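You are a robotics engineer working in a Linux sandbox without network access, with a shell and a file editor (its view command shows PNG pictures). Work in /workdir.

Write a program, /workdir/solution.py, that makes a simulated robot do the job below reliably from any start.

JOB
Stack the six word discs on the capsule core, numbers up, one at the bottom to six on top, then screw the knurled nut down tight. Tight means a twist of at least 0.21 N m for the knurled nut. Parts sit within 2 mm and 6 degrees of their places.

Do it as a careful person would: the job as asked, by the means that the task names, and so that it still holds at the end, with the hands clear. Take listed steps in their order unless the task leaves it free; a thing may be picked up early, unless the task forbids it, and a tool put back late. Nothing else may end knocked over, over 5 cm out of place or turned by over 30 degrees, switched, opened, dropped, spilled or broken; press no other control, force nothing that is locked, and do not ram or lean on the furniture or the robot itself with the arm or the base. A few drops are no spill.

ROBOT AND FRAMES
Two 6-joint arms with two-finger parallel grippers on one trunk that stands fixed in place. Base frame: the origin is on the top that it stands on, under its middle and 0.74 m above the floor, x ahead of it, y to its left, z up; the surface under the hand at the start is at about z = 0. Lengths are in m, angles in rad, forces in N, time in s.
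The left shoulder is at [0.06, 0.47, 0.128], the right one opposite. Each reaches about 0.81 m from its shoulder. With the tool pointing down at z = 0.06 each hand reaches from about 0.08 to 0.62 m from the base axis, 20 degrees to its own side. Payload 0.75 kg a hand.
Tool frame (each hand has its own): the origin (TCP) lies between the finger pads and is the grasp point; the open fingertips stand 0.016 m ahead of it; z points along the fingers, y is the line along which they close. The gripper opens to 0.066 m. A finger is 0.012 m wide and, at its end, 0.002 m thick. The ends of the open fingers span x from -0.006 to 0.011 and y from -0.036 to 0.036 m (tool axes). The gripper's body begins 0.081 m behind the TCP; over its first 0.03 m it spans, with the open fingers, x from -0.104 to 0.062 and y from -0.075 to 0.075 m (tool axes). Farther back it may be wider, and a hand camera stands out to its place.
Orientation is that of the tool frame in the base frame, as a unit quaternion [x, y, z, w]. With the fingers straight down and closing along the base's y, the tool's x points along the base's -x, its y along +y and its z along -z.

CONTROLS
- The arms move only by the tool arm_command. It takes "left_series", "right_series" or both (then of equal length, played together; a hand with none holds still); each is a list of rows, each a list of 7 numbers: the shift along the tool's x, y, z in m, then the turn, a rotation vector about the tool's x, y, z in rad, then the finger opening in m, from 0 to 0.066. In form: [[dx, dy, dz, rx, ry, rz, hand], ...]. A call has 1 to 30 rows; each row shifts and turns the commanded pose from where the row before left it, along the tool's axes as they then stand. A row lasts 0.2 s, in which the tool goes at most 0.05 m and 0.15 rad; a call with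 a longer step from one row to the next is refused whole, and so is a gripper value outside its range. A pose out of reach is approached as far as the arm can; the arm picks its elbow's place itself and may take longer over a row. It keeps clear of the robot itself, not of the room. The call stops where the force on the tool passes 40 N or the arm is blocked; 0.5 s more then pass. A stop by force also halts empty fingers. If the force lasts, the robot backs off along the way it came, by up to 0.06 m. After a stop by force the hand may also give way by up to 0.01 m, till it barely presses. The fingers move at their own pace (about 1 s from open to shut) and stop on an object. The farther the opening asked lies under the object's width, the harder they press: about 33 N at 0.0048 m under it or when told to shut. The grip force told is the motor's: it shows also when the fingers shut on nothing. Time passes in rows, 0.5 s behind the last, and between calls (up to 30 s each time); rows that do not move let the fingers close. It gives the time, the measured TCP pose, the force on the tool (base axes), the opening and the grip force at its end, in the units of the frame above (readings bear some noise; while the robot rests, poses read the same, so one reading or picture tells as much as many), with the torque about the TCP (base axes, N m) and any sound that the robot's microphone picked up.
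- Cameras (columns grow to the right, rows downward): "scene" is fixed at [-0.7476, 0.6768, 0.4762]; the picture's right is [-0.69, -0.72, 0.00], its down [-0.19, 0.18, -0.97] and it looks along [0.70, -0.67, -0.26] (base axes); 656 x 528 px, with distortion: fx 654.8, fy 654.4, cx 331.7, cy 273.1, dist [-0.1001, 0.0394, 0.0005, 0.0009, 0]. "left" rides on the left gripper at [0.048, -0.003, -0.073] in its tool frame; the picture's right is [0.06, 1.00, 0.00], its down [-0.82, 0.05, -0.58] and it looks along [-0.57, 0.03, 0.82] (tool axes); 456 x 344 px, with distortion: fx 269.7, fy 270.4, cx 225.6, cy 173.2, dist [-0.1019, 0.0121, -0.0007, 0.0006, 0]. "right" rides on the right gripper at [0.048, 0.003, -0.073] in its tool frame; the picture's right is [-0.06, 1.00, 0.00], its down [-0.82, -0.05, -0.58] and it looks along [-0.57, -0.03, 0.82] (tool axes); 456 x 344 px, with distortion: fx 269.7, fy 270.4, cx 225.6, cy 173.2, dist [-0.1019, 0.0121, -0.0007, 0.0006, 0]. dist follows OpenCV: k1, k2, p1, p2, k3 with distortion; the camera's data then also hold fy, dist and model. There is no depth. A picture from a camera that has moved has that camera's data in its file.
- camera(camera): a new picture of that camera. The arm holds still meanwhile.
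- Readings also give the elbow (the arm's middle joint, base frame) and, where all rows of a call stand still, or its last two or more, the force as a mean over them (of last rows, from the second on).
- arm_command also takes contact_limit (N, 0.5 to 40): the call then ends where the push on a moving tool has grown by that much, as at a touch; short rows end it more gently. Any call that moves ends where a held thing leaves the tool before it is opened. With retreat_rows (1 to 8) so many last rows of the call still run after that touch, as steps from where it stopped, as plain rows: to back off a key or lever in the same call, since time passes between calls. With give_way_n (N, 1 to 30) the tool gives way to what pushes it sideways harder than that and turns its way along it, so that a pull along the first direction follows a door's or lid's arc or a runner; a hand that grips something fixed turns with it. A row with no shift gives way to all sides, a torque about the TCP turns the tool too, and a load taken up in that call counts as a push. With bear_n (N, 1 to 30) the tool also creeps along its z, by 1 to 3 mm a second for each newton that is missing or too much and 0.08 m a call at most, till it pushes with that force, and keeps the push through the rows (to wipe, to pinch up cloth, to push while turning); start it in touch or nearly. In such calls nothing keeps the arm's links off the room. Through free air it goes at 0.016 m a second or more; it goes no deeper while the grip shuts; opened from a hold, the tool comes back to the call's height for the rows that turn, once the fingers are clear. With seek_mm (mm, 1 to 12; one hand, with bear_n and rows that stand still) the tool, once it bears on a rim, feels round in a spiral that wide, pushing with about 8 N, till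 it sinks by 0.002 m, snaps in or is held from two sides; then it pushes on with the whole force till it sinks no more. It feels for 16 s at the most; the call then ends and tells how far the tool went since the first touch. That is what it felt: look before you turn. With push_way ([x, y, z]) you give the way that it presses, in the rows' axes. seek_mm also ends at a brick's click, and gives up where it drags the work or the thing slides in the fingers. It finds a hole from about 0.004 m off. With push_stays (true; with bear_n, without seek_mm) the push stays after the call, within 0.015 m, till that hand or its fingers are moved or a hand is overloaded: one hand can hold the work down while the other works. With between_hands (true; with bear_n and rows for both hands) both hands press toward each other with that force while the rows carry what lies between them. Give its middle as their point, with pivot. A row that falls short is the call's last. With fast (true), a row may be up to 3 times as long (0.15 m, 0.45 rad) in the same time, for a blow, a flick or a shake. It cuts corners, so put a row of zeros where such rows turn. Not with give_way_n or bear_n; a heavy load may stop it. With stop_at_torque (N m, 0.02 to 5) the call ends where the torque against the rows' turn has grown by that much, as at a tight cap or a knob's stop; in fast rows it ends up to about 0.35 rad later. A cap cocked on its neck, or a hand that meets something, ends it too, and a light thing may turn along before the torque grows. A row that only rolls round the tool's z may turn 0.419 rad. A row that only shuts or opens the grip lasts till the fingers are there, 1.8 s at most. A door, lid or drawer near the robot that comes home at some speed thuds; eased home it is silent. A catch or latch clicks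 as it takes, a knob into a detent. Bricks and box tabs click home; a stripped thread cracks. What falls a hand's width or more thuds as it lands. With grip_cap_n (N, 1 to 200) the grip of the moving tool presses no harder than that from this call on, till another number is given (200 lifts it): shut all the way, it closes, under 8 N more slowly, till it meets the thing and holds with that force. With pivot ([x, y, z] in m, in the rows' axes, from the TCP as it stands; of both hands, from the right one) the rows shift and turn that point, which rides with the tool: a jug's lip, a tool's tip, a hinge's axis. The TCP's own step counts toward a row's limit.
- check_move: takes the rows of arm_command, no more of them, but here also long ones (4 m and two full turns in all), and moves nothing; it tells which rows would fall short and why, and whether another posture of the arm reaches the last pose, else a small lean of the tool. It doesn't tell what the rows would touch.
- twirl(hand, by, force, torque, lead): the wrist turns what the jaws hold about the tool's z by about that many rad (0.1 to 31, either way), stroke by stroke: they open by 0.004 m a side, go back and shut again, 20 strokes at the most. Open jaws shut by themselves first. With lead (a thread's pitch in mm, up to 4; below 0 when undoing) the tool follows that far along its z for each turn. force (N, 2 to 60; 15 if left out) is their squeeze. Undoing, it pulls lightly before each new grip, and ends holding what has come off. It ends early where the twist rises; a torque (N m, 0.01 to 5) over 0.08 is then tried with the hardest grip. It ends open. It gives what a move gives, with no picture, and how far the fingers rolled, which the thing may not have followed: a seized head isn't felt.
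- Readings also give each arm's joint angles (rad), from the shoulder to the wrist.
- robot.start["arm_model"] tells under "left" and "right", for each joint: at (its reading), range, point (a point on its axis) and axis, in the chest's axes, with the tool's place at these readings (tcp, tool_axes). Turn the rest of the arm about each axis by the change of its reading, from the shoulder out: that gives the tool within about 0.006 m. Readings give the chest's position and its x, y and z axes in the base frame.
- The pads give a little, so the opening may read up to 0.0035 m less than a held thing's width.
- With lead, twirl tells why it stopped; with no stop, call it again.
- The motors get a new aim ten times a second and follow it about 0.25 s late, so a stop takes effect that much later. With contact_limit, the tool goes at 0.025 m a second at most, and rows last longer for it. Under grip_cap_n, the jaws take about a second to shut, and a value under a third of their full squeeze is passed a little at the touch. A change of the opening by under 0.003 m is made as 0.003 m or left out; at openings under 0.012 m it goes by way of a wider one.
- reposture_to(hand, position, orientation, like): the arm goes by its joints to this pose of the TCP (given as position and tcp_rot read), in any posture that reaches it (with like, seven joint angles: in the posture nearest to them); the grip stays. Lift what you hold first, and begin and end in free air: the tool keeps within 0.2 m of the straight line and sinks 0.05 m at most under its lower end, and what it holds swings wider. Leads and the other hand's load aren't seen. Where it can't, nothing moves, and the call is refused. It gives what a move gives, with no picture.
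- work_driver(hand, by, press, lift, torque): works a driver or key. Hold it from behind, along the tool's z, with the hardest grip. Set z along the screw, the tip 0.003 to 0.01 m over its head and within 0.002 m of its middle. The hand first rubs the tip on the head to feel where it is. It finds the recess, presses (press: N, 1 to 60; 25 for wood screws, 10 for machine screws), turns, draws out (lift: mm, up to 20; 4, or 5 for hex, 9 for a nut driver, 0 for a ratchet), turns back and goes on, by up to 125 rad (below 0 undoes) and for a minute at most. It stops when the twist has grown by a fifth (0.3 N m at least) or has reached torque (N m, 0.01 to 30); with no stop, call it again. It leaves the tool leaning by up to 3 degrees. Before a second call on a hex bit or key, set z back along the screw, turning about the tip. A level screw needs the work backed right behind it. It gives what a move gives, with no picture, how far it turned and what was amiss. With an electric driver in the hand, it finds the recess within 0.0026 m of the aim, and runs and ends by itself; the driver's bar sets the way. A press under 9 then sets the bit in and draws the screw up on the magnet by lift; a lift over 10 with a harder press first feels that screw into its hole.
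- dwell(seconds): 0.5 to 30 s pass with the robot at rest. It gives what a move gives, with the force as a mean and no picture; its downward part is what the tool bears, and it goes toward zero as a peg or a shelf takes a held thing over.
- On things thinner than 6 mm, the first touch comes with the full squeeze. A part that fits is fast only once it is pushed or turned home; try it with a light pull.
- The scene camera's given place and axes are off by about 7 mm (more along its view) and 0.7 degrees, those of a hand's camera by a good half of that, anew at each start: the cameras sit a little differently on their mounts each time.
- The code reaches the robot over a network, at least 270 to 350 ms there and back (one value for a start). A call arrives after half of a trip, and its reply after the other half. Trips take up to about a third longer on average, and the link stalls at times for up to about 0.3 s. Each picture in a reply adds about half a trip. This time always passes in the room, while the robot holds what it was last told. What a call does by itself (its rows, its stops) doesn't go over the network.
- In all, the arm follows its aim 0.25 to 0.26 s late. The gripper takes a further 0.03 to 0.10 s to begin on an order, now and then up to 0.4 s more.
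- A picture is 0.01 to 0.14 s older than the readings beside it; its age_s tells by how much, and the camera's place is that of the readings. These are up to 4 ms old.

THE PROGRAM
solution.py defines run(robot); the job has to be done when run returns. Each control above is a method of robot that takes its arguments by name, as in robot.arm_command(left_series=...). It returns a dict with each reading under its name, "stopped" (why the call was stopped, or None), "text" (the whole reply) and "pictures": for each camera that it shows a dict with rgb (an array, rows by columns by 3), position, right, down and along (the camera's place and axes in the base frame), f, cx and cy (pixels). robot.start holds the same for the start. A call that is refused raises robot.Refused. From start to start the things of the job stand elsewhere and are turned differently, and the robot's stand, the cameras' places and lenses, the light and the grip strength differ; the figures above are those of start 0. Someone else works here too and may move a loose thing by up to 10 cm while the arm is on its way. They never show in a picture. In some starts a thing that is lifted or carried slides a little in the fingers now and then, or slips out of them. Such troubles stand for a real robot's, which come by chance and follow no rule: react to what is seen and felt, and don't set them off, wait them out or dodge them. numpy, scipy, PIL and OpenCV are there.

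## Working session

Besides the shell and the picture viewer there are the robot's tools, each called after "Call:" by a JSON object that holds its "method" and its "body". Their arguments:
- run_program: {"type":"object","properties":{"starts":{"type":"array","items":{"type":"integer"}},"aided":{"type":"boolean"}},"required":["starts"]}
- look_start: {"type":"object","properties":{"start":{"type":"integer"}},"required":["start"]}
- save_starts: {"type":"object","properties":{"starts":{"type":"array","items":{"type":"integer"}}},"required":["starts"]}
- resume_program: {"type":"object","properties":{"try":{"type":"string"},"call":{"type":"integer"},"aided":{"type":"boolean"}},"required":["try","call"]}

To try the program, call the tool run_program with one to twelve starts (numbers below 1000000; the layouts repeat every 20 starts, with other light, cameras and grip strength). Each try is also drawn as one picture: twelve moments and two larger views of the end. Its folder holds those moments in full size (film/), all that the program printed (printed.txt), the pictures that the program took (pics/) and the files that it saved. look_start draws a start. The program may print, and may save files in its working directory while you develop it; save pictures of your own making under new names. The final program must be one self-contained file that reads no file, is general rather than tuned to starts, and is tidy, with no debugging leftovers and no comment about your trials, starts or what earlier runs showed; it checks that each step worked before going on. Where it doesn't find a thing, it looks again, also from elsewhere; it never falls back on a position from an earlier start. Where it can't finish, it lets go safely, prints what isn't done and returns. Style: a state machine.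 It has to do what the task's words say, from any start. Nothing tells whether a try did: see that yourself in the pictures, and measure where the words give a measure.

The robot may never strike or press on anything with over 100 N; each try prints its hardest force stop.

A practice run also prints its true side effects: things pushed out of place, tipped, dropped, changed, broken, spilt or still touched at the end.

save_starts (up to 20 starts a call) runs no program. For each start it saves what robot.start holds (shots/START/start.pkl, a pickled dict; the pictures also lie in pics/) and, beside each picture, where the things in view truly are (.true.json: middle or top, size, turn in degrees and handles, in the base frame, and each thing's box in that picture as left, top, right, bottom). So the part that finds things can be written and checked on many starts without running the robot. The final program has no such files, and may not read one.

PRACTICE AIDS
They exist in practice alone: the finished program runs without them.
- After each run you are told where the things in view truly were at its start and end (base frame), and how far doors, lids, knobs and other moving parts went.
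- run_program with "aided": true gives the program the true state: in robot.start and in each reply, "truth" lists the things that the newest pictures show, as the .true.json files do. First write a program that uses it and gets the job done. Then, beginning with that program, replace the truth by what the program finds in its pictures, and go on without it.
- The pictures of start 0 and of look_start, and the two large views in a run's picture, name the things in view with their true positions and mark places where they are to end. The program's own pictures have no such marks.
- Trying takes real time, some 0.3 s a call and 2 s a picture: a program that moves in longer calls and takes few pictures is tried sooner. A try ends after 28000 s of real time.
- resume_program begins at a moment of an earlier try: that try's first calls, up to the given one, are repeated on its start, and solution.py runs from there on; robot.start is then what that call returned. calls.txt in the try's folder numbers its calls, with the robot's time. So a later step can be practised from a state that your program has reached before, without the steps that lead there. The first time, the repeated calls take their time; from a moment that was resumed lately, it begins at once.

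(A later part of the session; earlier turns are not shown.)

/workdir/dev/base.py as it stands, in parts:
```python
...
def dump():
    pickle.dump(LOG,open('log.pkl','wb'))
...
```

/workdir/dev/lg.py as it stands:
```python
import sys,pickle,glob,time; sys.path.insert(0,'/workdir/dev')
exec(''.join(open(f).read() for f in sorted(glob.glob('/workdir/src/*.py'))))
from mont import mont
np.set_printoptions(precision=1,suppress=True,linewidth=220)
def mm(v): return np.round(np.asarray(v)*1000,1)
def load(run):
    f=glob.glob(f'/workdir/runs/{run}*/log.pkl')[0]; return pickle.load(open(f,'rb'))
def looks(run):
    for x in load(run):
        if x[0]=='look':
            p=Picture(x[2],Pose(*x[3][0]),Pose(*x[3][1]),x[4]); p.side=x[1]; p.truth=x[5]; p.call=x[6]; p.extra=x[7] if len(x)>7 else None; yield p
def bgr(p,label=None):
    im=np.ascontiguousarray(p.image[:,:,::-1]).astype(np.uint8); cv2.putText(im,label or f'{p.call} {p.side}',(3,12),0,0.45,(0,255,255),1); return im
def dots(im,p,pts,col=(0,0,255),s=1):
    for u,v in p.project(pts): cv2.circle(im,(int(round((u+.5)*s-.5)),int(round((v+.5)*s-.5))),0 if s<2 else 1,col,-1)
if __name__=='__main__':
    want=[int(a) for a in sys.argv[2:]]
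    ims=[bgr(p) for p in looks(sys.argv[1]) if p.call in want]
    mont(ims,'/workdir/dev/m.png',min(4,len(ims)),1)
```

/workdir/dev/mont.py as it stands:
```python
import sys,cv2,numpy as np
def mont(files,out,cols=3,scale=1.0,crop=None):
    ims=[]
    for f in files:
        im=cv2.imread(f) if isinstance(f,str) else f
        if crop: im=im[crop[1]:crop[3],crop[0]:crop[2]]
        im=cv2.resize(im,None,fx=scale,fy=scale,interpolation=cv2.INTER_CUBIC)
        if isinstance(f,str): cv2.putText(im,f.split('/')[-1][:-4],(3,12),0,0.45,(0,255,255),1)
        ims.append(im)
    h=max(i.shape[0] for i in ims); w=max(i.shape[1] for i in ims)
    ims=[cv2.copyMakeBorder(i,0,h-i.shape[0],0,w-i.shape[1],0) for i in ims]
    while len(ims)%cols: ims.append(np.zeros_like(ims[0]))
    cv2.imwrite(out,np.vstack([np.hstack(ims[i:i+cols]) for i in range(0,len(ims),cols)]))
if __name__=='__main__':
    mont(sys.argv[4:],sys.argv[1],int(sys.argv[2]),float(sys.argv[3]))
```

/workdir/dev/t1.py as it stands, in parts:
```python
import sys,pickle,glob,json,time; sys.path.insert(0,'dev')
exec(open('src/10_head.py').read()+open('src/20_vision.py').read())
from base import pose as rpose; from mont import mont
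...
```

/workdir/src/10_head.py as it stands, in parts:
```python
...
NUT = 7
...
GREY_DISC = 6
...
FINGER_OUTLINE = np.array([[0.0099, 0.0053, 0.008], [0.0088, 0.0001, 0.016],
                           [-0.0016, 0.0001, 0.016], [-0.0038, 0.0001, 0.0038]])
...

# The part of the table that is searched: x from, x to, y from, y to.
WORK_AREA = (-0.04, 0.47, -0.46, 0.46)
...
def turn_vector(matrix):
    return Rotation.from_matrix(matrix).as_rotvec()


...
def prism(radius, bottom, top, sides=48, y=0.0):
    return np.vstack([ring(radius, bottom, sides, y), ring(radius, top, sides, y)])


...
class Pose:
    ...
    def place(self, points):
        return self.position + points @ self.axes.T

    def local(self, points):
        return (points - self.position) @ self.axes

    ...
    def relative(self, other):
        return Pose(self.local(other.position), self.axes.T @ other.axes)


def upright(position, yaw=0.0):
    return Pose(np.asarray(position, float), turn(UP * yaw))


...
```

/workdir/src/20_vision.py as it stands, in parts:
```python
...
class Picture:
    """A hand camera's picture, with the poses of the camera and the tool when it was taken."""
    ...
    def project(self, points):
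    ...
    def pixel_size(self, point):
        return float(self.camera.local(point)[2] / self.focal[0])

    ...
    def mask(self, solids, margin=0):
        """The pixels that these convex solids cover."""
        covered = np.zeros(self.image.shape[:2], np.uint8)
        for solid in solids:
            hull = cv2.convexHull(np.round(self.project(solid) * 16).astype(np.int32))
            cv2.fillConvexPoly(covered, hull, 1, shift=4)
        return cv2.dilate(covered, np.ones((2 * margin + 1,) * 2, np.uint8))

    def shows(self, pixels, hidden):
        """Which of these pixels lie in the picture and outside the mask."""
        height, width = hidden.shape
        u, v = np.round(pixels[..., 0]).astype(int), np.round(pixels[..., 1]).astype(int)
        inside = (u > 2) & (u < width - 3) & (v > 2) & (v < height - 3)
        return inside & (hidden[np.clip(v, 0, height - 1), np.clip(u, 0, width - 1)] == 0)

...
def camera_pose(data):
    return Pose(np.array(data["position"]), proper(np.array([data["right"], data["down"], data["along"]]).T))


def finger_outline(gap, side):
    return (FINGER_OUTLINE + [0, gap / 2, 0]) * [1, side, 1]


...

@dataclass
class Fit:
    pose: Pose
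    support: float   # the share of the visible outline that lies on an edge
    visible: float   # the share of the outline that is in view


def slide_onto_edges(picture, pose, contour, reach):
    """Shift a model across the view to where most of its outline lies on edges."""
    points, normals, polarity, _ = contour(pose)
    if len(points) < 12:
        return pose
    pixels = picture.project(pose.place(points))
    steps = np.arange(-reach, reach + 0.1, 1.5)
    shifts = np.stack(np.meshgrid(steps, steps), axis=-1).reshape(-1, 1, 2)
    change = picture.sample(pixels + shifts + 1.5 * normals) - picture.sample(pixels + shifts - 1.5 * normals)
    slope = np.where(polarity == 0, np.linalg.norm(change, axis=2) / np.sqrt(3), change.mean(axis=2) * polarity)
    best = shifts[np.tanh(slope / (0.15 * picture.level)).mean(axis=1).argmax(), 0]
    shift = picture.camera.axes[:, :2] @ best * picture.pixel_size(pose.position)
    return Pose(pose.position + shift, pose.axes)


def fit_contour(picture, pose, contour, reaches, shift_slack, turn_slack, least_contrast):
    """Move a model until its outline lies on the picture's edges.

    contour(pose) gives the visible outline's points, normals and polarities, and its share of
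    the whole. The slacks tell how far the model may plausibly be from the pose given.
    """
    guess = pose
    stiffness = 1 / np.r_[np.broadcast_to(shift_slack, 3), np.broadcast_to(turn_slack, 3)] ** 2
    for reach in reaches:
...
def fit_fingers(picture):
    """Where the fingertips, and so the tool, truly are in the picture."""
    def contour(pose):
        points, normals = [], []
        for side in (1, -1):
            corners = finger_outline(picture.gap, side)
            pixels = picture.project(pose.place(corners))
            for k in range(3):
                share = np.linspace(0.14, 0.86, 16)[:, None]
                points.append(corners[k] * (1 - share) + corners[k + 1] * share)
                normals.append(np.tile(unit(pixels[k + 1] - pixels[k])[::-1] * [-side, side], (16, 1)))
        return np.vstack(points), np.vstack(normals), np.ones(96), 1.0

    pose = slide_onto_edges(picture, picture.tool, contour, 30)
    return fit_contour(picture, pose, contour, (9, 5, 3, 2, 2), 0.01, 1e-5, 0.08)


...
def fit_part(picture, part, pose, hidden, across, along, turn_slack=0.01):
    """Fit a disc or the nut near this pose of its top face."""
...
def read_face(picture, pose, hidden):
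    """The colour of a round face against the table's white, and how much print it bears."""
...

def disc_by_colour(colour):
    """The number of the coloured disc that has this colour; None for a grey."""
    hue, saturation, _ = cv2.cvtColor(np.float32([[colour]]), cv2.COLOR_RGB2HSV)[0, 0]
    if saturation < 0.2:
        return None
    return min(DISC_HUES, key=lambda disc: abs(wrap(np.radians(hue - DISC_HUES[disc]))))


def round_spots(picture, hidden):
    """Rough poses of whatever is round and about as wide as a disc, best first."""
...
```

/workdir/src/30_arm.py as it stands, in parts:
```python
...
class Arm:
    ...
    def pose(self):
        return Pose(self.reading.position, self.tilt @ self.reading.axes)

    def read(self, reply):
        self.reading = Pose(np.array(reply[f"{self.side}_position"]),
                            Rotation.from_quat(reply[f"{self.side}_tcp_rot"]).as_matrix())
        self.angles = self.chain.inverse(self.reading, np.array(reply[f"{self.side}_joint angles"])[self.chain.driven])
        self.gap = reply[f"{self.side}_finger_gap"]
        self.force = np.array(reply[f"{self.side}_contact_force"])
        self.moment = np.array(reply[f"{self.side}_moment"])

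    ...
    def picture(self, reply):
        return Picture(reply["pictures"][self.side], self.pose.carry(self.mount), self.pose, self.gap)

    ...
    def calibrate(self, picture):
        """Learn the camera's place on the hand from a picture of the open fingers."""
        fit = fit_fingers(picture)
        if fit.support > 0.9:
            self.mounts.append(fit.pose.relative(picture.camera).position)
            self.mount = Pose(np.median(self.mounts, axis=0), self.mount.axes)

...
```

View /workdir/dev/m.png

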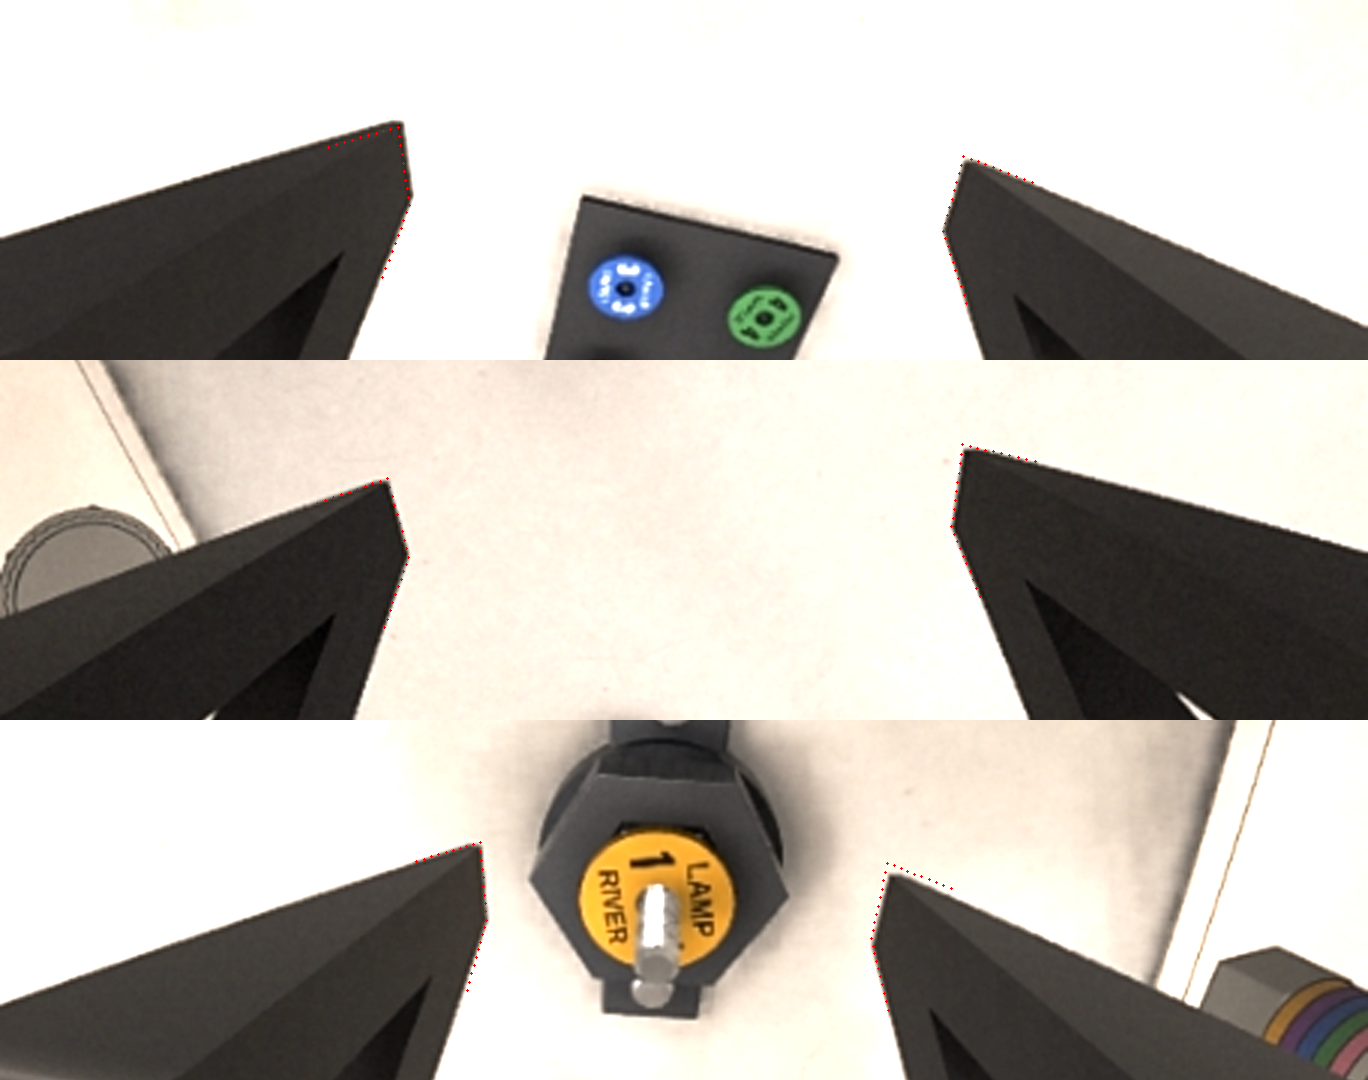

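```bash
cd /workdir && python - <<'E'
s=open('src/20_vision.py').read()
s=s.replace("return fit_contour(picture, pose, contour, (9, 5, 3, 2, 2), 0.01, 1e-5, 0.08)","return fit_contour(picture, pose, contour, (9, 7, 5, 3, 2, 2), 0.01, 0.008, 0.08)")
open('src/20_vision.py','w').write(s)
E
cat > dev/shots.py <<'E'
import sys,json
exec(open('/workdir/dev/lg.py').read().split("if __name__")[0])
def shot(s,side):
    st=pickle.load(open(f'/workdir/shots/{s}/start.pkl','rb')); d=st['pictures'][side]
    tool=Pose(np.array(st[side+'_position']),Rotation.from_quat(st[side+'_tcp_rot']).as_matrix())
    p=Picture(d,camera_pose(d),tool,st[side+'_finger_gap']); p.side=side; p.call=s
    T={}
    for f in glob.glob(f'/workdir/shots/{s}/pics/*.true.json'):
        d=json.load(open(f))
        for t in (d if isinstance(d,list) else d.get('things',[])): T[(t['name'],tuple(t['centre']))]=t
    p.truth=list(T.values()); return p
E
cat > dev/c3.py <<'E'
exec(open('/workdir/dev/shots.py').read())
mid=np.array([.003,0,.012])
for s in range(20):
    out=[]
    for side in('left','right'):
        p=shot(s,side); f=fit_fingers(p); out.append('s%.2f %s %s'%(f.support,mm(p.tool.local(f.pose.place(mid))-mid),np.degrees(turn_vector(p.tool.relative(f.pose).axes))))
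    T=p.truth
    L=[t for t in T if t['name']=='capsule leaflet']
    if L:
        L=L[0]; c=np.array(L['centre'][:2]); y=np.radians(L['yaw']); u=np.array([np.cos(y),np.sin(y)]); n=np.array([-u[1],u[0]]); n*=np.sign(n[0])
        def d(p):
            r=np.array(p[:2])-c; return np.hypot(max(0,-(r@n)-L['size'][1]/2),max(0,abs(r@u)-L['size'][0]/2))
        out.append('leaf %s foot %.2f '%(mm(c),c[0]-L['size'][1]/2)+' '.join('%s %.3f'%(k[-4:],min([d(t['centre']) for t in T if t['name']==k]+[9])) for k in('capsule core','knurled nut','word disc')))
    print(s,*out,sep=' | ')
for p in looks('009'):
    if p.gap>0.04 and p.call<70:
        f=fit_fingers(p); print(p.call,p.side,'gap %.1f'%(p.gap*1000),'s %.2f'%f.support,mm(p.tool.local(p.camera.position)+mid-p.tool.local(f.pose.place(mid))),np.degrees(turn_vector(p.tool.relative(f.pose).axes)))
E
python dev/c3.py
```

```text
0 | s1.00 [ 3.9  2.8 -3.1] [-0.1 -0.  -0. ] | s1.00 [-3.6  2.1 -0.6] [ 0.  -0.1 -0. ] | leaf [ 381. -201.] foot 0.28 core 0.094  nut 0.235 disc 0.082
1 | s1.00 [ 1.8 -1.8 -3.7] [-0.1 -0.   0.4] | s1.00 [ 1.7 -3.5 -4.4] [0.1 0.1 0.1] | leaf [ 519. -158.] foot 0.42 core 0.120  nut 0.149 disc 0.144
2 | s1.00 [ 1.5 -2.   1.2] [ 0.2 -0.  -0.3] | s1.00 [-0.9 -3.5 -0.6] [ 0.2 -0.  -0. ] | leaf [376.  49.] foot 0.28 core 0.091  nut 0.129 disc 0.117
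3 | s1.00 [ 1.  -3.3 -2.6] [-0.  -0.1  0.1] | s0.93 [ 4.1  3.8 -0.1] [-0.2 -0.   0.3] | leaf [464. 116.] foot 0.37 core 9.000  nut 0.156 disc 0.059
4 | s0.97 [-0.3 -1.2  1.3] [-0.1 -0.   0.3] | s1.00 [0.9 0.4 1.3] [0. 0. 0.] | leaf [508. -33.] foot 0.41 core 0.130  nut 0.174 disc 0.123
5 | s1.00 [ 0.9 -2.   0.9] [ 0.  -0.1  0. ] | s1.00 [ 1.3  2.6 -0.8] [-0.  -0.1  0.1] | leaf [ 525. -240.] foot 0.43 core 0.153  nut 0.056 disc 0.161
6 | s1.00 [-0.6 -3.4 -1.2] [ 0.1 -0.1 -0.1] | s1.00 [ 0.1 -2.7  7.1] [ 0.2 -0.  -0.1] | leaf [460.  62.] foot 0.36 core 0.084  nut 0.183 disc 0.084
7 | s1.00 [ 2.1 -1.9 -5.6] [-0.2  0.   0.4] | s1.00 [-5.  -2.3  5.1] [ 0.  -0.1  0. ] | leaf [484. -15.] foot 0.39 core 0.134  nut 0.189 disc 0.134
8 | s1.00 [3.8 5.  0.2] [-0.1 -0.  -0.2] | s1.00 [ 1.2 -3.6 -6.9] [ 0.2  0.1 -0.1] | leaf [446.   8.] foot 0.35 core 0.104  nut 0.087 disc 0.119
9 | s1.00 [ 4.4 -2.  -3.7] [ 0.  -0.   0.1] | s1.00 [-0.5  1.   4.6] [ 0.4 -0.  -1. ] | leaf [561. -92.] foot 0.46 core 0.127  nut 0.214 disc 0.185
10 | s1.00 [1.6 1.4 3.6] [ 0.1 -0.1 -0.4] | s1.00 [-5.3  2.4  0.6] [-0.2  0.   0.3] | leaf [429. -99.] foot 0.33 core 0.103  nut 0.074 disc 0.133
11 | s1.00 [ 4.7 -3.6 -0.1] [ 0.3 -0.1 -0.7] | s1.00 [ 0.3  2.1 -6.1] [ 0.1 -0.  -0.2] | leaf [542. -71.] foot 0.45 core 0.102  nut 0.100 disc 0.118
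12 | s0.66 [ 3.4  2.2 -3.6] [-0.3 -0.   0.4] | s0.75 [-0.1 -1.7 -0.5] [-0.3 -0.   0.5] | leaf [492.  11.] foot 0.40 core 0.095  nut 0.185 disc 0.178
13 | s1.00 [ 3.8 -3.1 -2.3] [0. 0. 0.] | s0.94 [ 0.4 -2.3 -2. ] [ 0.1  0.  -0.2] | leaf [476. -21.] foot 0.38 core 0.091  nut 0.209 disc 0.167
14 | s1.00 [-9.   1.3 10.2] [-0.2 -0.   0.4] | s1.00 [ 2.6 -1.6 -2. ] [ 0.  -0.1  0.3] | leaf [429.  72.] foot 0.33 core 0.103  nut 0.285 disc 0.145
15 | s1.00 [ 2.   1.1 -3.6] [ 0.  -0.  -0.1] | s1.00 [-1.  -0.2  0.9] [ 0.  -0.1  0.1] | leaf [ 411. -169.] foot 0.31 core 0.138  nut 0.050 disc 0.186
16 | s1.00 [-1.2  0.4  1.3] [-0.2 -0.1  0.3] | s1.00 [ 5.2 -5.2 -6.5] [ 0.  -0.   0.2] | leaf [519. -80.] foot 0.42 core 0.139  nut 0.086 disc 0.237
17 | s0.99 [ 2.9 -3.2  5.6] [ 0.1 -0.  -0.1] | s1.00 [-3.5 -2.4  4.4] [ 0.1 -0.1 -0.1] | leaf [415.   0.] foot 0.32 core 0.152  nut 0.165 disc 0.105
18 | s1.00 [-1.9 -6.4  1.9] [ 0.1 -0.   0.2] | s1.00 [ 1.5  1.  -4.6] [ 0.1  0.  -0.2] | leaf [ 571. -200.] foot 0.47 core 0.145  nut 0.255 disc 0.232
19 | s1.00 [-4.7  3.4  3.2] [-0.1 -0.   0.1] | s1.00 [ 1.   4.3 -4.5] [-0.1 -0.  -0.1] | leaf [512. -65.] foot 0.42 core 0.080  nut 0.112 disc 0.150
0 left gap 66.0 s 1.00 [ 48.6  -3.3 -70.4] [-0.4  0.   0.8]
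0 right gap 66.0 s 1.00 [ 44.3   3.1 -70.4] [-0.   0.1  0.2]
2 left gap 66.0 s 1.00 [ 48.6  -3.3 -70.4] [-0.4  0.   0.8]
4 right gap 66.0 s 1.00 [ 44.3   3.1 -70.4] [-0.1  0.1  0.2]
6 left gap 66.0 s 1.00 [ 48.6  -3.3 -70.4] [-0.4  0.   0.8]
8 left gap 47.9 s 0.50 [ 50.1  -2.3 -74.9] [-0.1 -0.   0. ]
14 left gap 47.9 s 0.50 [ 50.8  -1.9 -76.2] [-0.1 -0.   0.1]
34 left gap 47.8 s 1.00 [ 48.7  -3.3 -70.6] [-0.5 -0.   0.8]
36 left gap 47.8 s 1.00 [ 48.7  -3.3 -70.6] [-0.5 -0.   0.8]
38 left gap 47.8 s 0.78 [ 48.7  -3.3 -70.6] [-0.4 -0.   0.7]
55 left gap 48.3 s 1.00 [ 48.7  -3.3 -70.7] [-0.5 -0.   0.8]
57 left gap 48.3 s 0.50 [ 50.1  -2.4 -74.7] [-0.1 -0.   0. ]
62 left gap 48.3 s 0.47 [ 49.5  -2.7 -73.6] [-0.1  0.  -0. ]
```

```bash
cd /workdir && cat > dev/c2.py <<'E'
exec(open('/workdir/dev/shots.py').read())
ims=[]
for p in (shot(12,'left'),shot(12,'right'),shot(14,'left')):
        f=fit_fingers(p); im=cv2.resize(bgr(p),None,fx=3,fy=3,interpolation=cv2.INTER_CUBIC); im=np.clip(im*1.2,0,255).astype(np.uint8)
        for side in(1,-1):
            c=finger_outline(p.gap,side)
            for k in range(3):
                sh=np.linspace(0,1,10)[:,None]; dots(im,p,f.pose.place(c[k]*(1-sh)+c[k+1]*sh),(0,0,255),3)
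        ims.append(im[240:600]); print(p.level,p.gap)
cv2.imwrite('/workdir/dev/m.png',np.vstack(ims))
E
python dev/c2.py
```

```text
152.6666717529297 0.0659
172.6666717529297 0.0659
156.0 0.0659
```

View /workdir/dev/m.png

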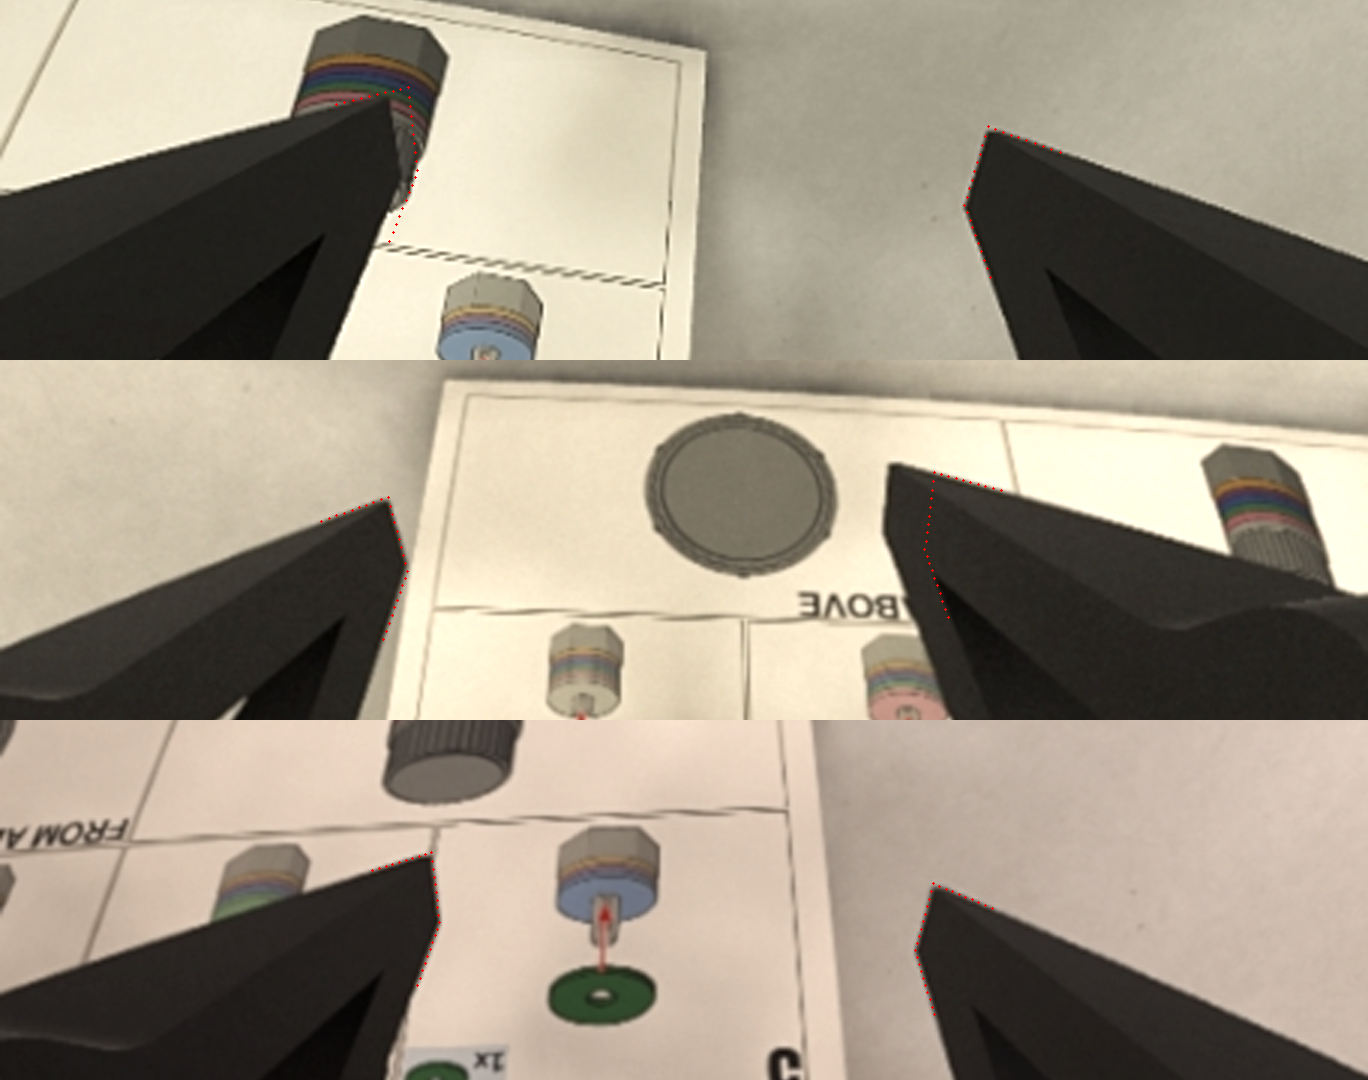

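```bash
cd /workdir && python - <<'E'
s=open('src/20_vision.py').read()
s=s.replace('''    pose = slide_onto_edges(picture, picture.tool, contour, 30)
    return fit_contour(picture, pose, contour, (9, 7, 5, 3, 2, 2), 0.01, 0.008, 0.08)
''','''    fits = []
    for farther in (0.0, -0.005, 0.005, -0.01, 0.01):
        guess = Pose(picture.tool.position + farther * picture.camera.axes[:, 2], picture.tool.axes)
        guess = slide_onto_edges(picture, guess, contour, 30)
        fits.append(fit_contour(picture, guess, contour, (7, 5, 3, 2, 2), 0.01, 0.008, 0.08))
    return max(fits, key=lambda fit: fit.support)
''')
a=s.index('@dataclass\nclass Sighting')
s=s[:a]+'''@dataclass
class Sighting:
    part: int
    pose: Pose
    printed: bool
    eye: np.ndarray


def find_parts(picture, hidden):
    """Sightings of the discs and the nut that the picture shows."""
    found, eye = [], picture.camera.position
    for point in round_spots(picture, hidden):
        def fitted(part):
            across = 0.005 if part == NUT else 0.002
            return fit_part(picture, part, upright(point), hidden, across, 0.17 * np.linalg.norm(point - eye))

        fit = fitted(GREY_DISC)
        colour, print_ = read_face(picture, fit.pose, hidden)
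        part = disc_by_colour(colour)
        if part is None:
            part = GREY_DISC if print_ > 0.08 and fit.support > 0.7 else NUT
        if part == NUT:
            fit = fitted(NUT)
            colour, print_ = read_face(picture, fit.pose, hidden)
        DEBUG.append((part, fit, colour, print_))
        if fit.support > 0.6 and fit.visible > 0.6 and colour.max() > 0.3 and -0.03 < fit.pose.position[2] < 0.06:
            found.append(Sighting(part, fit.pose, print_ > 0.08, eye))
    return found
DEBUG=[]
'''
open('src/20_vision.py','w').write(s)
s=open('src/30_arm.py').read()
s=s.replace('''            self.mounts.append(fit.pose.relative(picture.camera).position)
''','''            middle = FINGER_OUTLINE.mean(axis=0) * [1, 0, 1]
            self.mounts.append(self.mount.position + middle - picture.tool.local(fit.pose.place(middle)))
''')
open('src/30_arm.py','w').write(s)
E
cat > dev/c4.py <<'E'
exec(open('/workdir/dev/shots.py').read())
import time
def oldlooks(run):
    L=pickle.load(open(glob.glob(f'/workdir/runs/{run}*/log.pkl')[0],'rb'))
    for i,(t,r) in enumerate(L):
        if 'last' in r:
            for h,d in r['pictures'].items():
                if h=='scene': continue
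                l=r['last']; tool=Pose(np.array(l[h+'_position']),Rotation.from_quat(l[h+'_tcp_rot']).as_matrix())
                p=Picture(d,camera_pose(d),tool,l[h+'_finger_gap']); p.side=h; p.call=i; p.truth=r.get('truth'); yield p
pics=[('s',shot(s,h)) for s in range(20) for h in('left','right')]
for run in['005_start0','005_start2','005_start3','005_start5']: pics+=[(run,p) for p in oldlooks(run)]
pics+=[('009',p) for p in looks('009') if p.gap>.04]+[('017',p) for p in looks('017') if p.gap>.04 and p.call<40]
print(len(pics)); t0=time.time(); rows=[]
for tag,p in pics:
    DEBUG.clear(); find_parts(p,p.fingers); T=[t for t in p.truth or [] if t['name'] in('word disc','knurled nut')]
    for part,fit,col,pr in DEBUG:
        px=p.project(fit.pose.position); rng=np.linalg.norm(fit.pose.position-p.camera.position)
        near=[t for t in T if np.linalg.norm(p.project(np.array(t['centre']))-px)<max(25,.02/p.pixel_size(fit.pose.position)) and (t['name']=='knurled nut')==(part==NUT)]
        w=int(.024/p.pixel_size(fit.pose.position)); k=110/(2*w); M=np.array([[k,0,55-k*px[0]],[0,k,55-k*px[1]]]); im=cv2.warpAffine(bgr(p),M,(110,110),flags=cv2.INTER_CUBIC)
        rows.append(dict(tag=tag,call=p.call,side=p.side,part=part,s=fit.support,v=fit.visible,z=fit.pose.position[2],pos=fit.pose.position,col=col,pr=pr,true=bool(near),rng=rng,im=im))
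print('t per pic',(time.time()-t0)/len(pics)); pickle.dump(rows,open('/workdir/dev/rows.pkl','wb'))
E
cat > dev/c5.py <<'E'
exec(open('/workdir/dev/shots.py').read())
rows=pickle.load(open('/workdir/dev/rows.pkl','rb'))
def sheet(rs,name):
    ims=[]
    for r in rs:
        im=r['im'].copy(); cv2.putText(im,'%d s%.2f z%d'%(r['part'],r['s'],r['z']*1000),(1,10),0,.36,(0,255,0) if r['true'] else (0,0,255),1); cv2.putText(im,'p%.2f r%d v%.1f'%(r['pr'],r['rng']*100,r['v']),(1,106),0,.36,(0,255,255),1); ims.append(im)
    mont(ims,name,15,1)
ok=[r for r in rows if r['v']>.6 and r['col'].max()>.3 and -.03<r['z']<.06]
sel=sorted([r for r in ok if r['part']==NUT],key=lambda r:-r['s'])[:105]+sorted([r for r in ok if r['part']!=NUT and not r['true']],key=lambda r:-r['s'])[:30]+sorted([r for r in ok if r['part']!=NUT and r['true']],key=lambda r:r['s'])[:15]
sheet(sel,'/workdir/dev/m.png'); print(len(rows),len(ok))
E
python dev/c4.py && python dev/c5.py
```

```text
131
t per pic 0.48906535774696874
1332 701
```

View /workdir/dev/m.png

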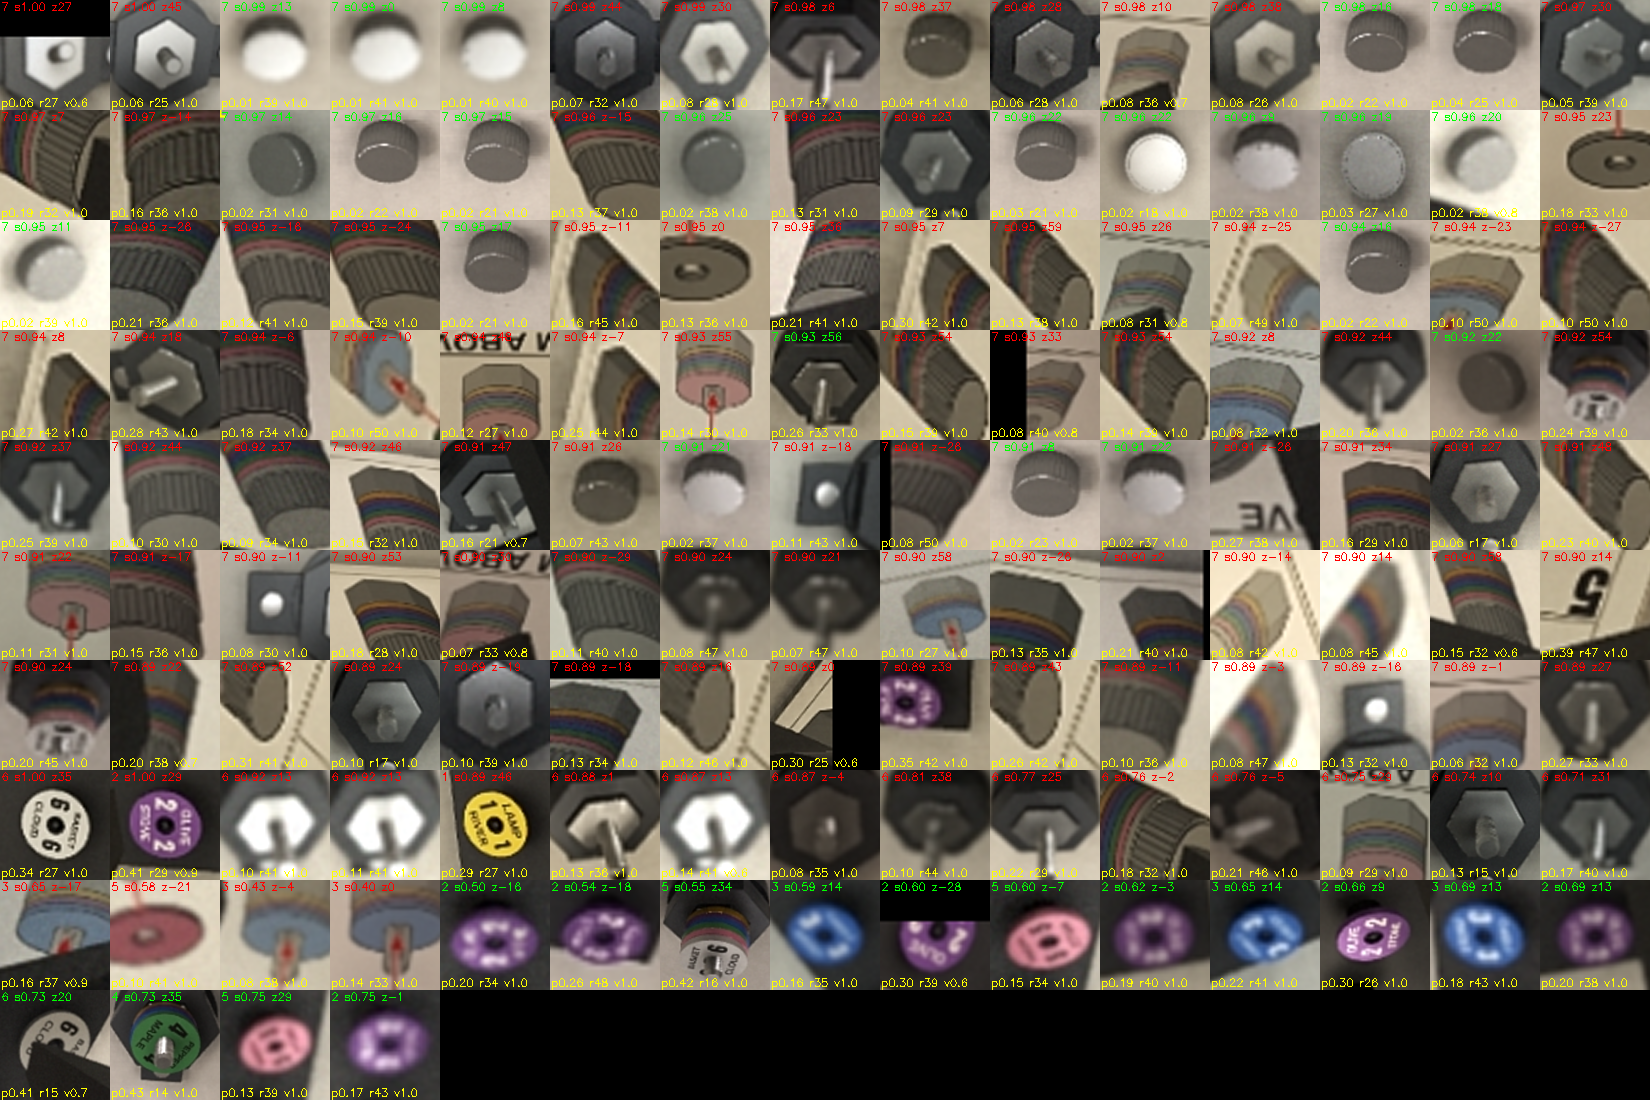

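```bash
cd /workdir && cat > dev/c6.py <<'E'
exec(open('/workdir/dev/c5.py').read().split('ok=')[0])
ok=[r for r in rows if r['v']>.6 and r['col'].max()>.2 and -.04<r['z']<.07]
sel=sorted([r for r in ok if r['part']==NUT and r['pr']<.065],key=lambda r:-r['s'])[:120]+sorted([r for r in rows if r['part']==NUT and r['true'] and not(r['v']>.6 and r['col'].max()>.2 and -.04<r['z']<.07 and r['pr']<.065)],key=lambda r:-r['s'])[:15]
sheet(sel,'/workdir/dev/m.png'); print(len(rows),len(ok))
print(sorted(round(float(r['col'].max()),2) for r in ok if r['part']==NUT and r['true']))
print(sorted(round(float(r['pr']),2) for r in ok if r['part']==6 and r['true']))
print(sorted(round(float(r['pr']),2) for r in ok if r['part']<6 and r['true'])[:30])
E
python dev/c6.py
```

```text
1332 1020
[0.25, 0.26, 0.33, 0.36, 0.38, 0.4, 0.41, 0.41, 0.42, 0.43, 0.46, 0.46, 0.48, 0.5, 0.5, 0.51, 0.52, 0.52, 0.52, 0.52, 0.52, 0.53, 0.53, 0.53, 0.53, 0.53, 0.56, 0.58, 0.59, 0.69, 0.8, 0.84, 0.84, 0.9, 0.9, 0.98, 1.04, 1.05, 1.07, 1.12, 1.25, 1.32, 1.32, 1.33, 1.69]
[0.11, 0.11, 0.12, 0.12, 0.17, 0.17, 0.18, 0.18, 0.19, 0.19, 0.19, 0.2, 0.2, 0.2, 0.22, 0.22, 0.22, 0.24, 0.25, 0.27, 0.28, 0.3, 0.3, 0.3, 0.3, 0.3, 0.31, 0.31, 0.32, 0.33, 0.33, 0.34, 0.35, 0.36, 0.37, 0.38, 0.39, 0.41, 0.41, 0.43, 0.43, 0.44, 0.44, 0.45]
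[0.09, 0.1, 0.1, 0.11, 0.11, 0.11, 0.11, 0.12, 0.13, 0.13, 0.13, 0.14, 0.14, 0.15, 0.15, 0.15, 0.16, 0.16, 0.16, 0.16, 0.16, 0.16, 0.16, 0.16, 0.16, 0.16, 0.17, 0.17, 0.17, 0.17]
```

View /workdir/dev/m.png

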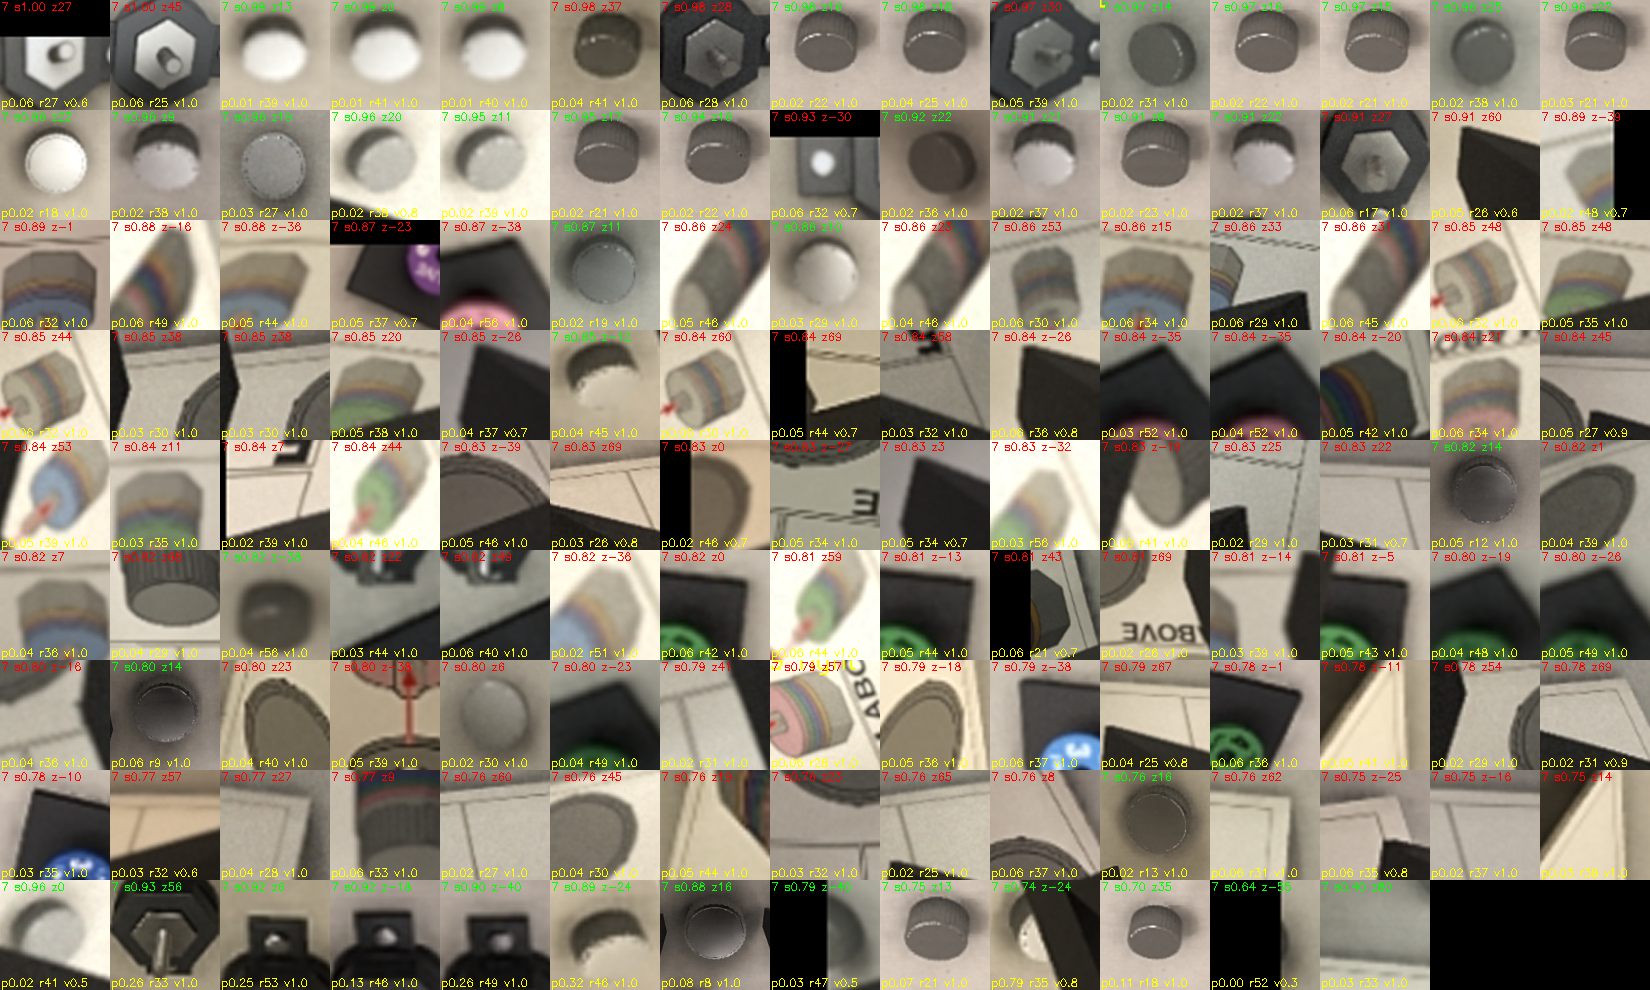

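```bash
cd /workdir && python - <<'E'
s=open('dev/c4.py').read()
s=s.replace("        rows.append(dict(","""        g=cv2.GaussianBlur(p.image,(0,0),.7); G=np.sqrt(sum((cv2.Sobel(g,cv2.CV_32F,*o,scale=.125)**2).sum(axis=2) for o in((1,0),(0,1))))/p.level
        C=np.linalg.norm(cv2.GaussianBlur(p.crisp,(0,0),.7),axis=2)/p.level
        sol=lambda r,lo,hi:[fit.pose.place(prism(r,lo,hi))]
        free=1-p.fingers
        outer=(p.mask(sol(.024,-.016,.002))>0)&(p.mask(sol(.0155,-.0145,0),3)==0)&(free>0)
        inner=(p.mask(sol(.0095,0,0))>0)&(free>0)
        q=lambda A,m,k: float(np.percentile(A[m],k)) if m.sum()>5 else 9.
        ft=dict(go=q(G,outer,85),gi=q(G,inner,85),co=q(C,outer,85),ci=q(C,inner,85),bo=q(p.image.mean(axis=2)/p.level,outer,25))
        rows.append(dict(**ft,""")
open('dev/c4.py','w').write(s)
E
python dev/c4.py; cat > dev/c6.py <<'E'
exec(open('/workdir/dev/c5.py').read().split('ok=')[0])
ok=[r for r in rows if r['v']>.6 and r['col'].max()>.2 and -.04<r['z']<.07 and r['part']==NUT and r['s']>.68]
ims=[]
for r in sorted(ok,key=lambda r:max(r['co'],r['ci']))[:90]:
    im=r['im'].copy(); cv2.putText(im,'s%.2f z%d'%(r['s'],r['z']*1000),(1,10),0,.36,(0,255,0) if r['true'] else (0,0,255),1); cv2.putText(im,'c%d %d g%d %d'%(r['co']*1e3,r['ci']*1e3,r['go']*1e3,r['gi']*1e3),(1,106),0,.36,(0,255,255),1);cv2.putText(im,'b%.2f r%d'%(r['bo'],r['rng']*100),(1,94),0,.36,(0,255,255),1); ims.append(im)
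mont(ims,'/workdir/dev/m.png',15,1)
print([(round(r['co']*1e3),round(r['ci']*1e3)) for r in ok if r['true']])
E
python dev/c6.py
```

```text
131
t per pic 0.6019682065221189
[(48, 72), (33, 75), (46, 54), (42, 109), (44, 104), (27, 23), (104, 401), (271, 146), (162, 359), (199, 329), (133, 432), (22, 9), (44, 231), (33, 301), (34, 269), (34, 257), (28, 67), (22, 49), (29, 32), (31, 14), (17, 15), (47, 297), (111, 286), (41, 192), (38, 113), (41, 123), (37, 118), (26, 75), (32, 102), (27, 68), (33, 146), (42, 60), (39, 104), (41, 72), (51, 238), (55, 236), (21, 18), (21, 16), (21, 14)]
```

View /workdir/dev/m.png

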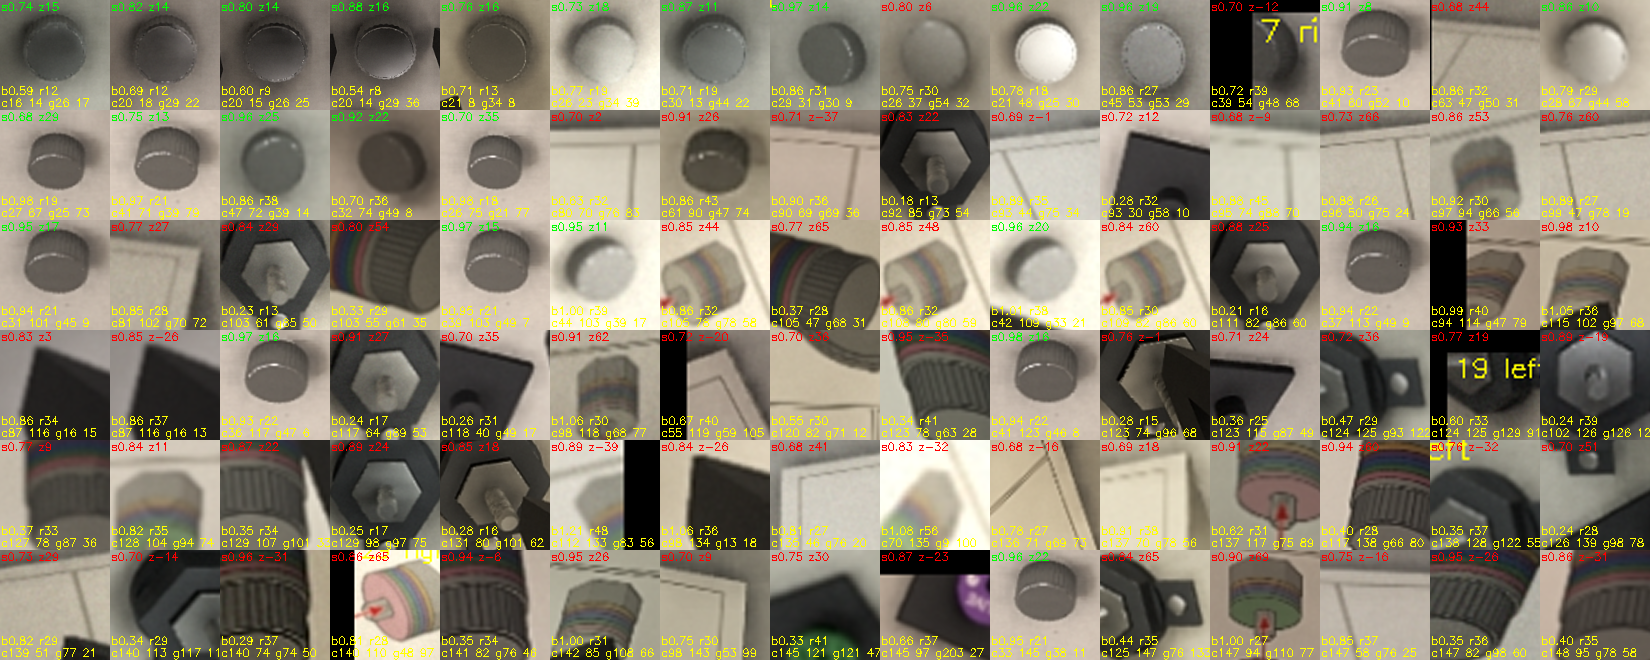

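```bash
cd /workdir && python - <<'E'
s=open('src/20_vision.py').read()
s=s.replace('''def disc_by_colour(colour):''','''def stands_alone(picture, pose, hidden):
    """Whether plain ground surrounds a nut at this pose; a drawing has lines around it."""
    around = (picture.mask([pose.place(prism(0.024, -0.016, 0.002))])
              > (picture.mask([pose.place(prism(0.0155, -0.0145, 0.0))], 3) | hidden))
    detail = np.linalg.norm(cv2.GaussianBlur(picture.crisp, (0, 0), 0.7), axis=2)
    return around.sum() > 20 and np.percentile(detail[around], 75) < 0.05 * picture.level


def disc_by_colour(colour):''')
a=s.index('def find_parts')
s=s[:a]+'''def find_parts(picture, hidden):
    """Sightings of the discs and the nut that the picture shows."""
    found, eye = [], picture.camera.position
    for point in round_spots(picture, hidden):
        depth = 0.17 * np.linalg.norm(point - eye)
        fit = fit_part(picture, GREY_DISC, upright(point), hidden, 0.002, depth)
        colour, marks = read_face(picture, fit.pose, hidden)
        part = disc_by_colour(colour) or (GREY_DISC if marks > LEAST_PRINT and fit.support > 0.7 else NUT)
        if part == NUT:
            fit = fit_part(picture, NUT, upright(point), hidden, 0.008, depth)
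            colour, marks = read_face(picture, fit.pose, hidden)
            if marks > 1.2 * LEAST_PRINT or not stands_alone(picture, fit.pose, hidden):
                continue
        if fit.support > LEAST_SUPPORT[part == NUT] and fit.visible > 0.6 and colour.max() > 0.2 and -0.03 < fit.pose.position[2] < 0.06:
            found.append(Sighting(part, fit.pose, marks > LEAST_PRINT, eye))
    return found
'''
open('src/20_vision.py','w').write(s)
s=open('src/10_head.py').read()
s=s.replace("# The part of the table","LEAST_PRINT, LEAST_SUPPORT = 0.08, (0.6, 0.7)\n\n# The part of the table")
open('src/10_head.py','w').write(s)
s=open('dev/c4.py').read()
a=s.index('print(len(pics))')
s=s[:a]+'''
ims=[]; t0=time.time()
for tag,p in pics:
    T=[t for t in p.truth or [] if t['name'] in('word disc','knurled nut')]; F=find_parts(p,p.fingers)
    def crop(pos,label,col):
        px=p.project(pos); w=int(.024/p.pixel_size(pos)); k=110/(2*w); M=np.array([[k,0,55-k*px[0]],[0,k,55-k*px[1]]]); im=cv2.warpAffine(bgr(p,' '),M,(110,110),flags=cv2.INTER_CUBIC)
        cv2.putText(im,label,(1,10),0,.36,col,1); cv2.putText(im,'%s %d r%d'%(tag[:3],p.call,100*np.linalg.norm(pos-p.camera.position)),(1,106),0,.36,(0,255,255),1); ims.append(im)
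    match=lambda f,t: np.linalg.norm(p.project(np.array(t['centre']))-p.project(f.pose.position))<max(30,.02/p.pixel_size(f.pose.position)) and (t['name']=='knurled nut')==(f.part==NUT)
    for f in F:
        if not any(match(f,t) for t in T): crop(f.pose.position,'false %d z%d'%(f.part,f.pose.position[2]*1000),(0,0,255))
    for t in T:
        c=np.array(t['centre'])
        if t['name']=='knurled nut' and not any(match(f,t) for f in F) and p.shows(p.project(c)[None],p.fingers)[0] and c[2]<.02: crop(c,'missed',(0,255,0))
print((time.time()-t0)/len(pics)); mont(ims,'/workdir/dev/m.png',15,1)
'''
open('dev/c4.py','w').write(s)
E
python dev/c4.py
```

```text
0.48299225778070115
```

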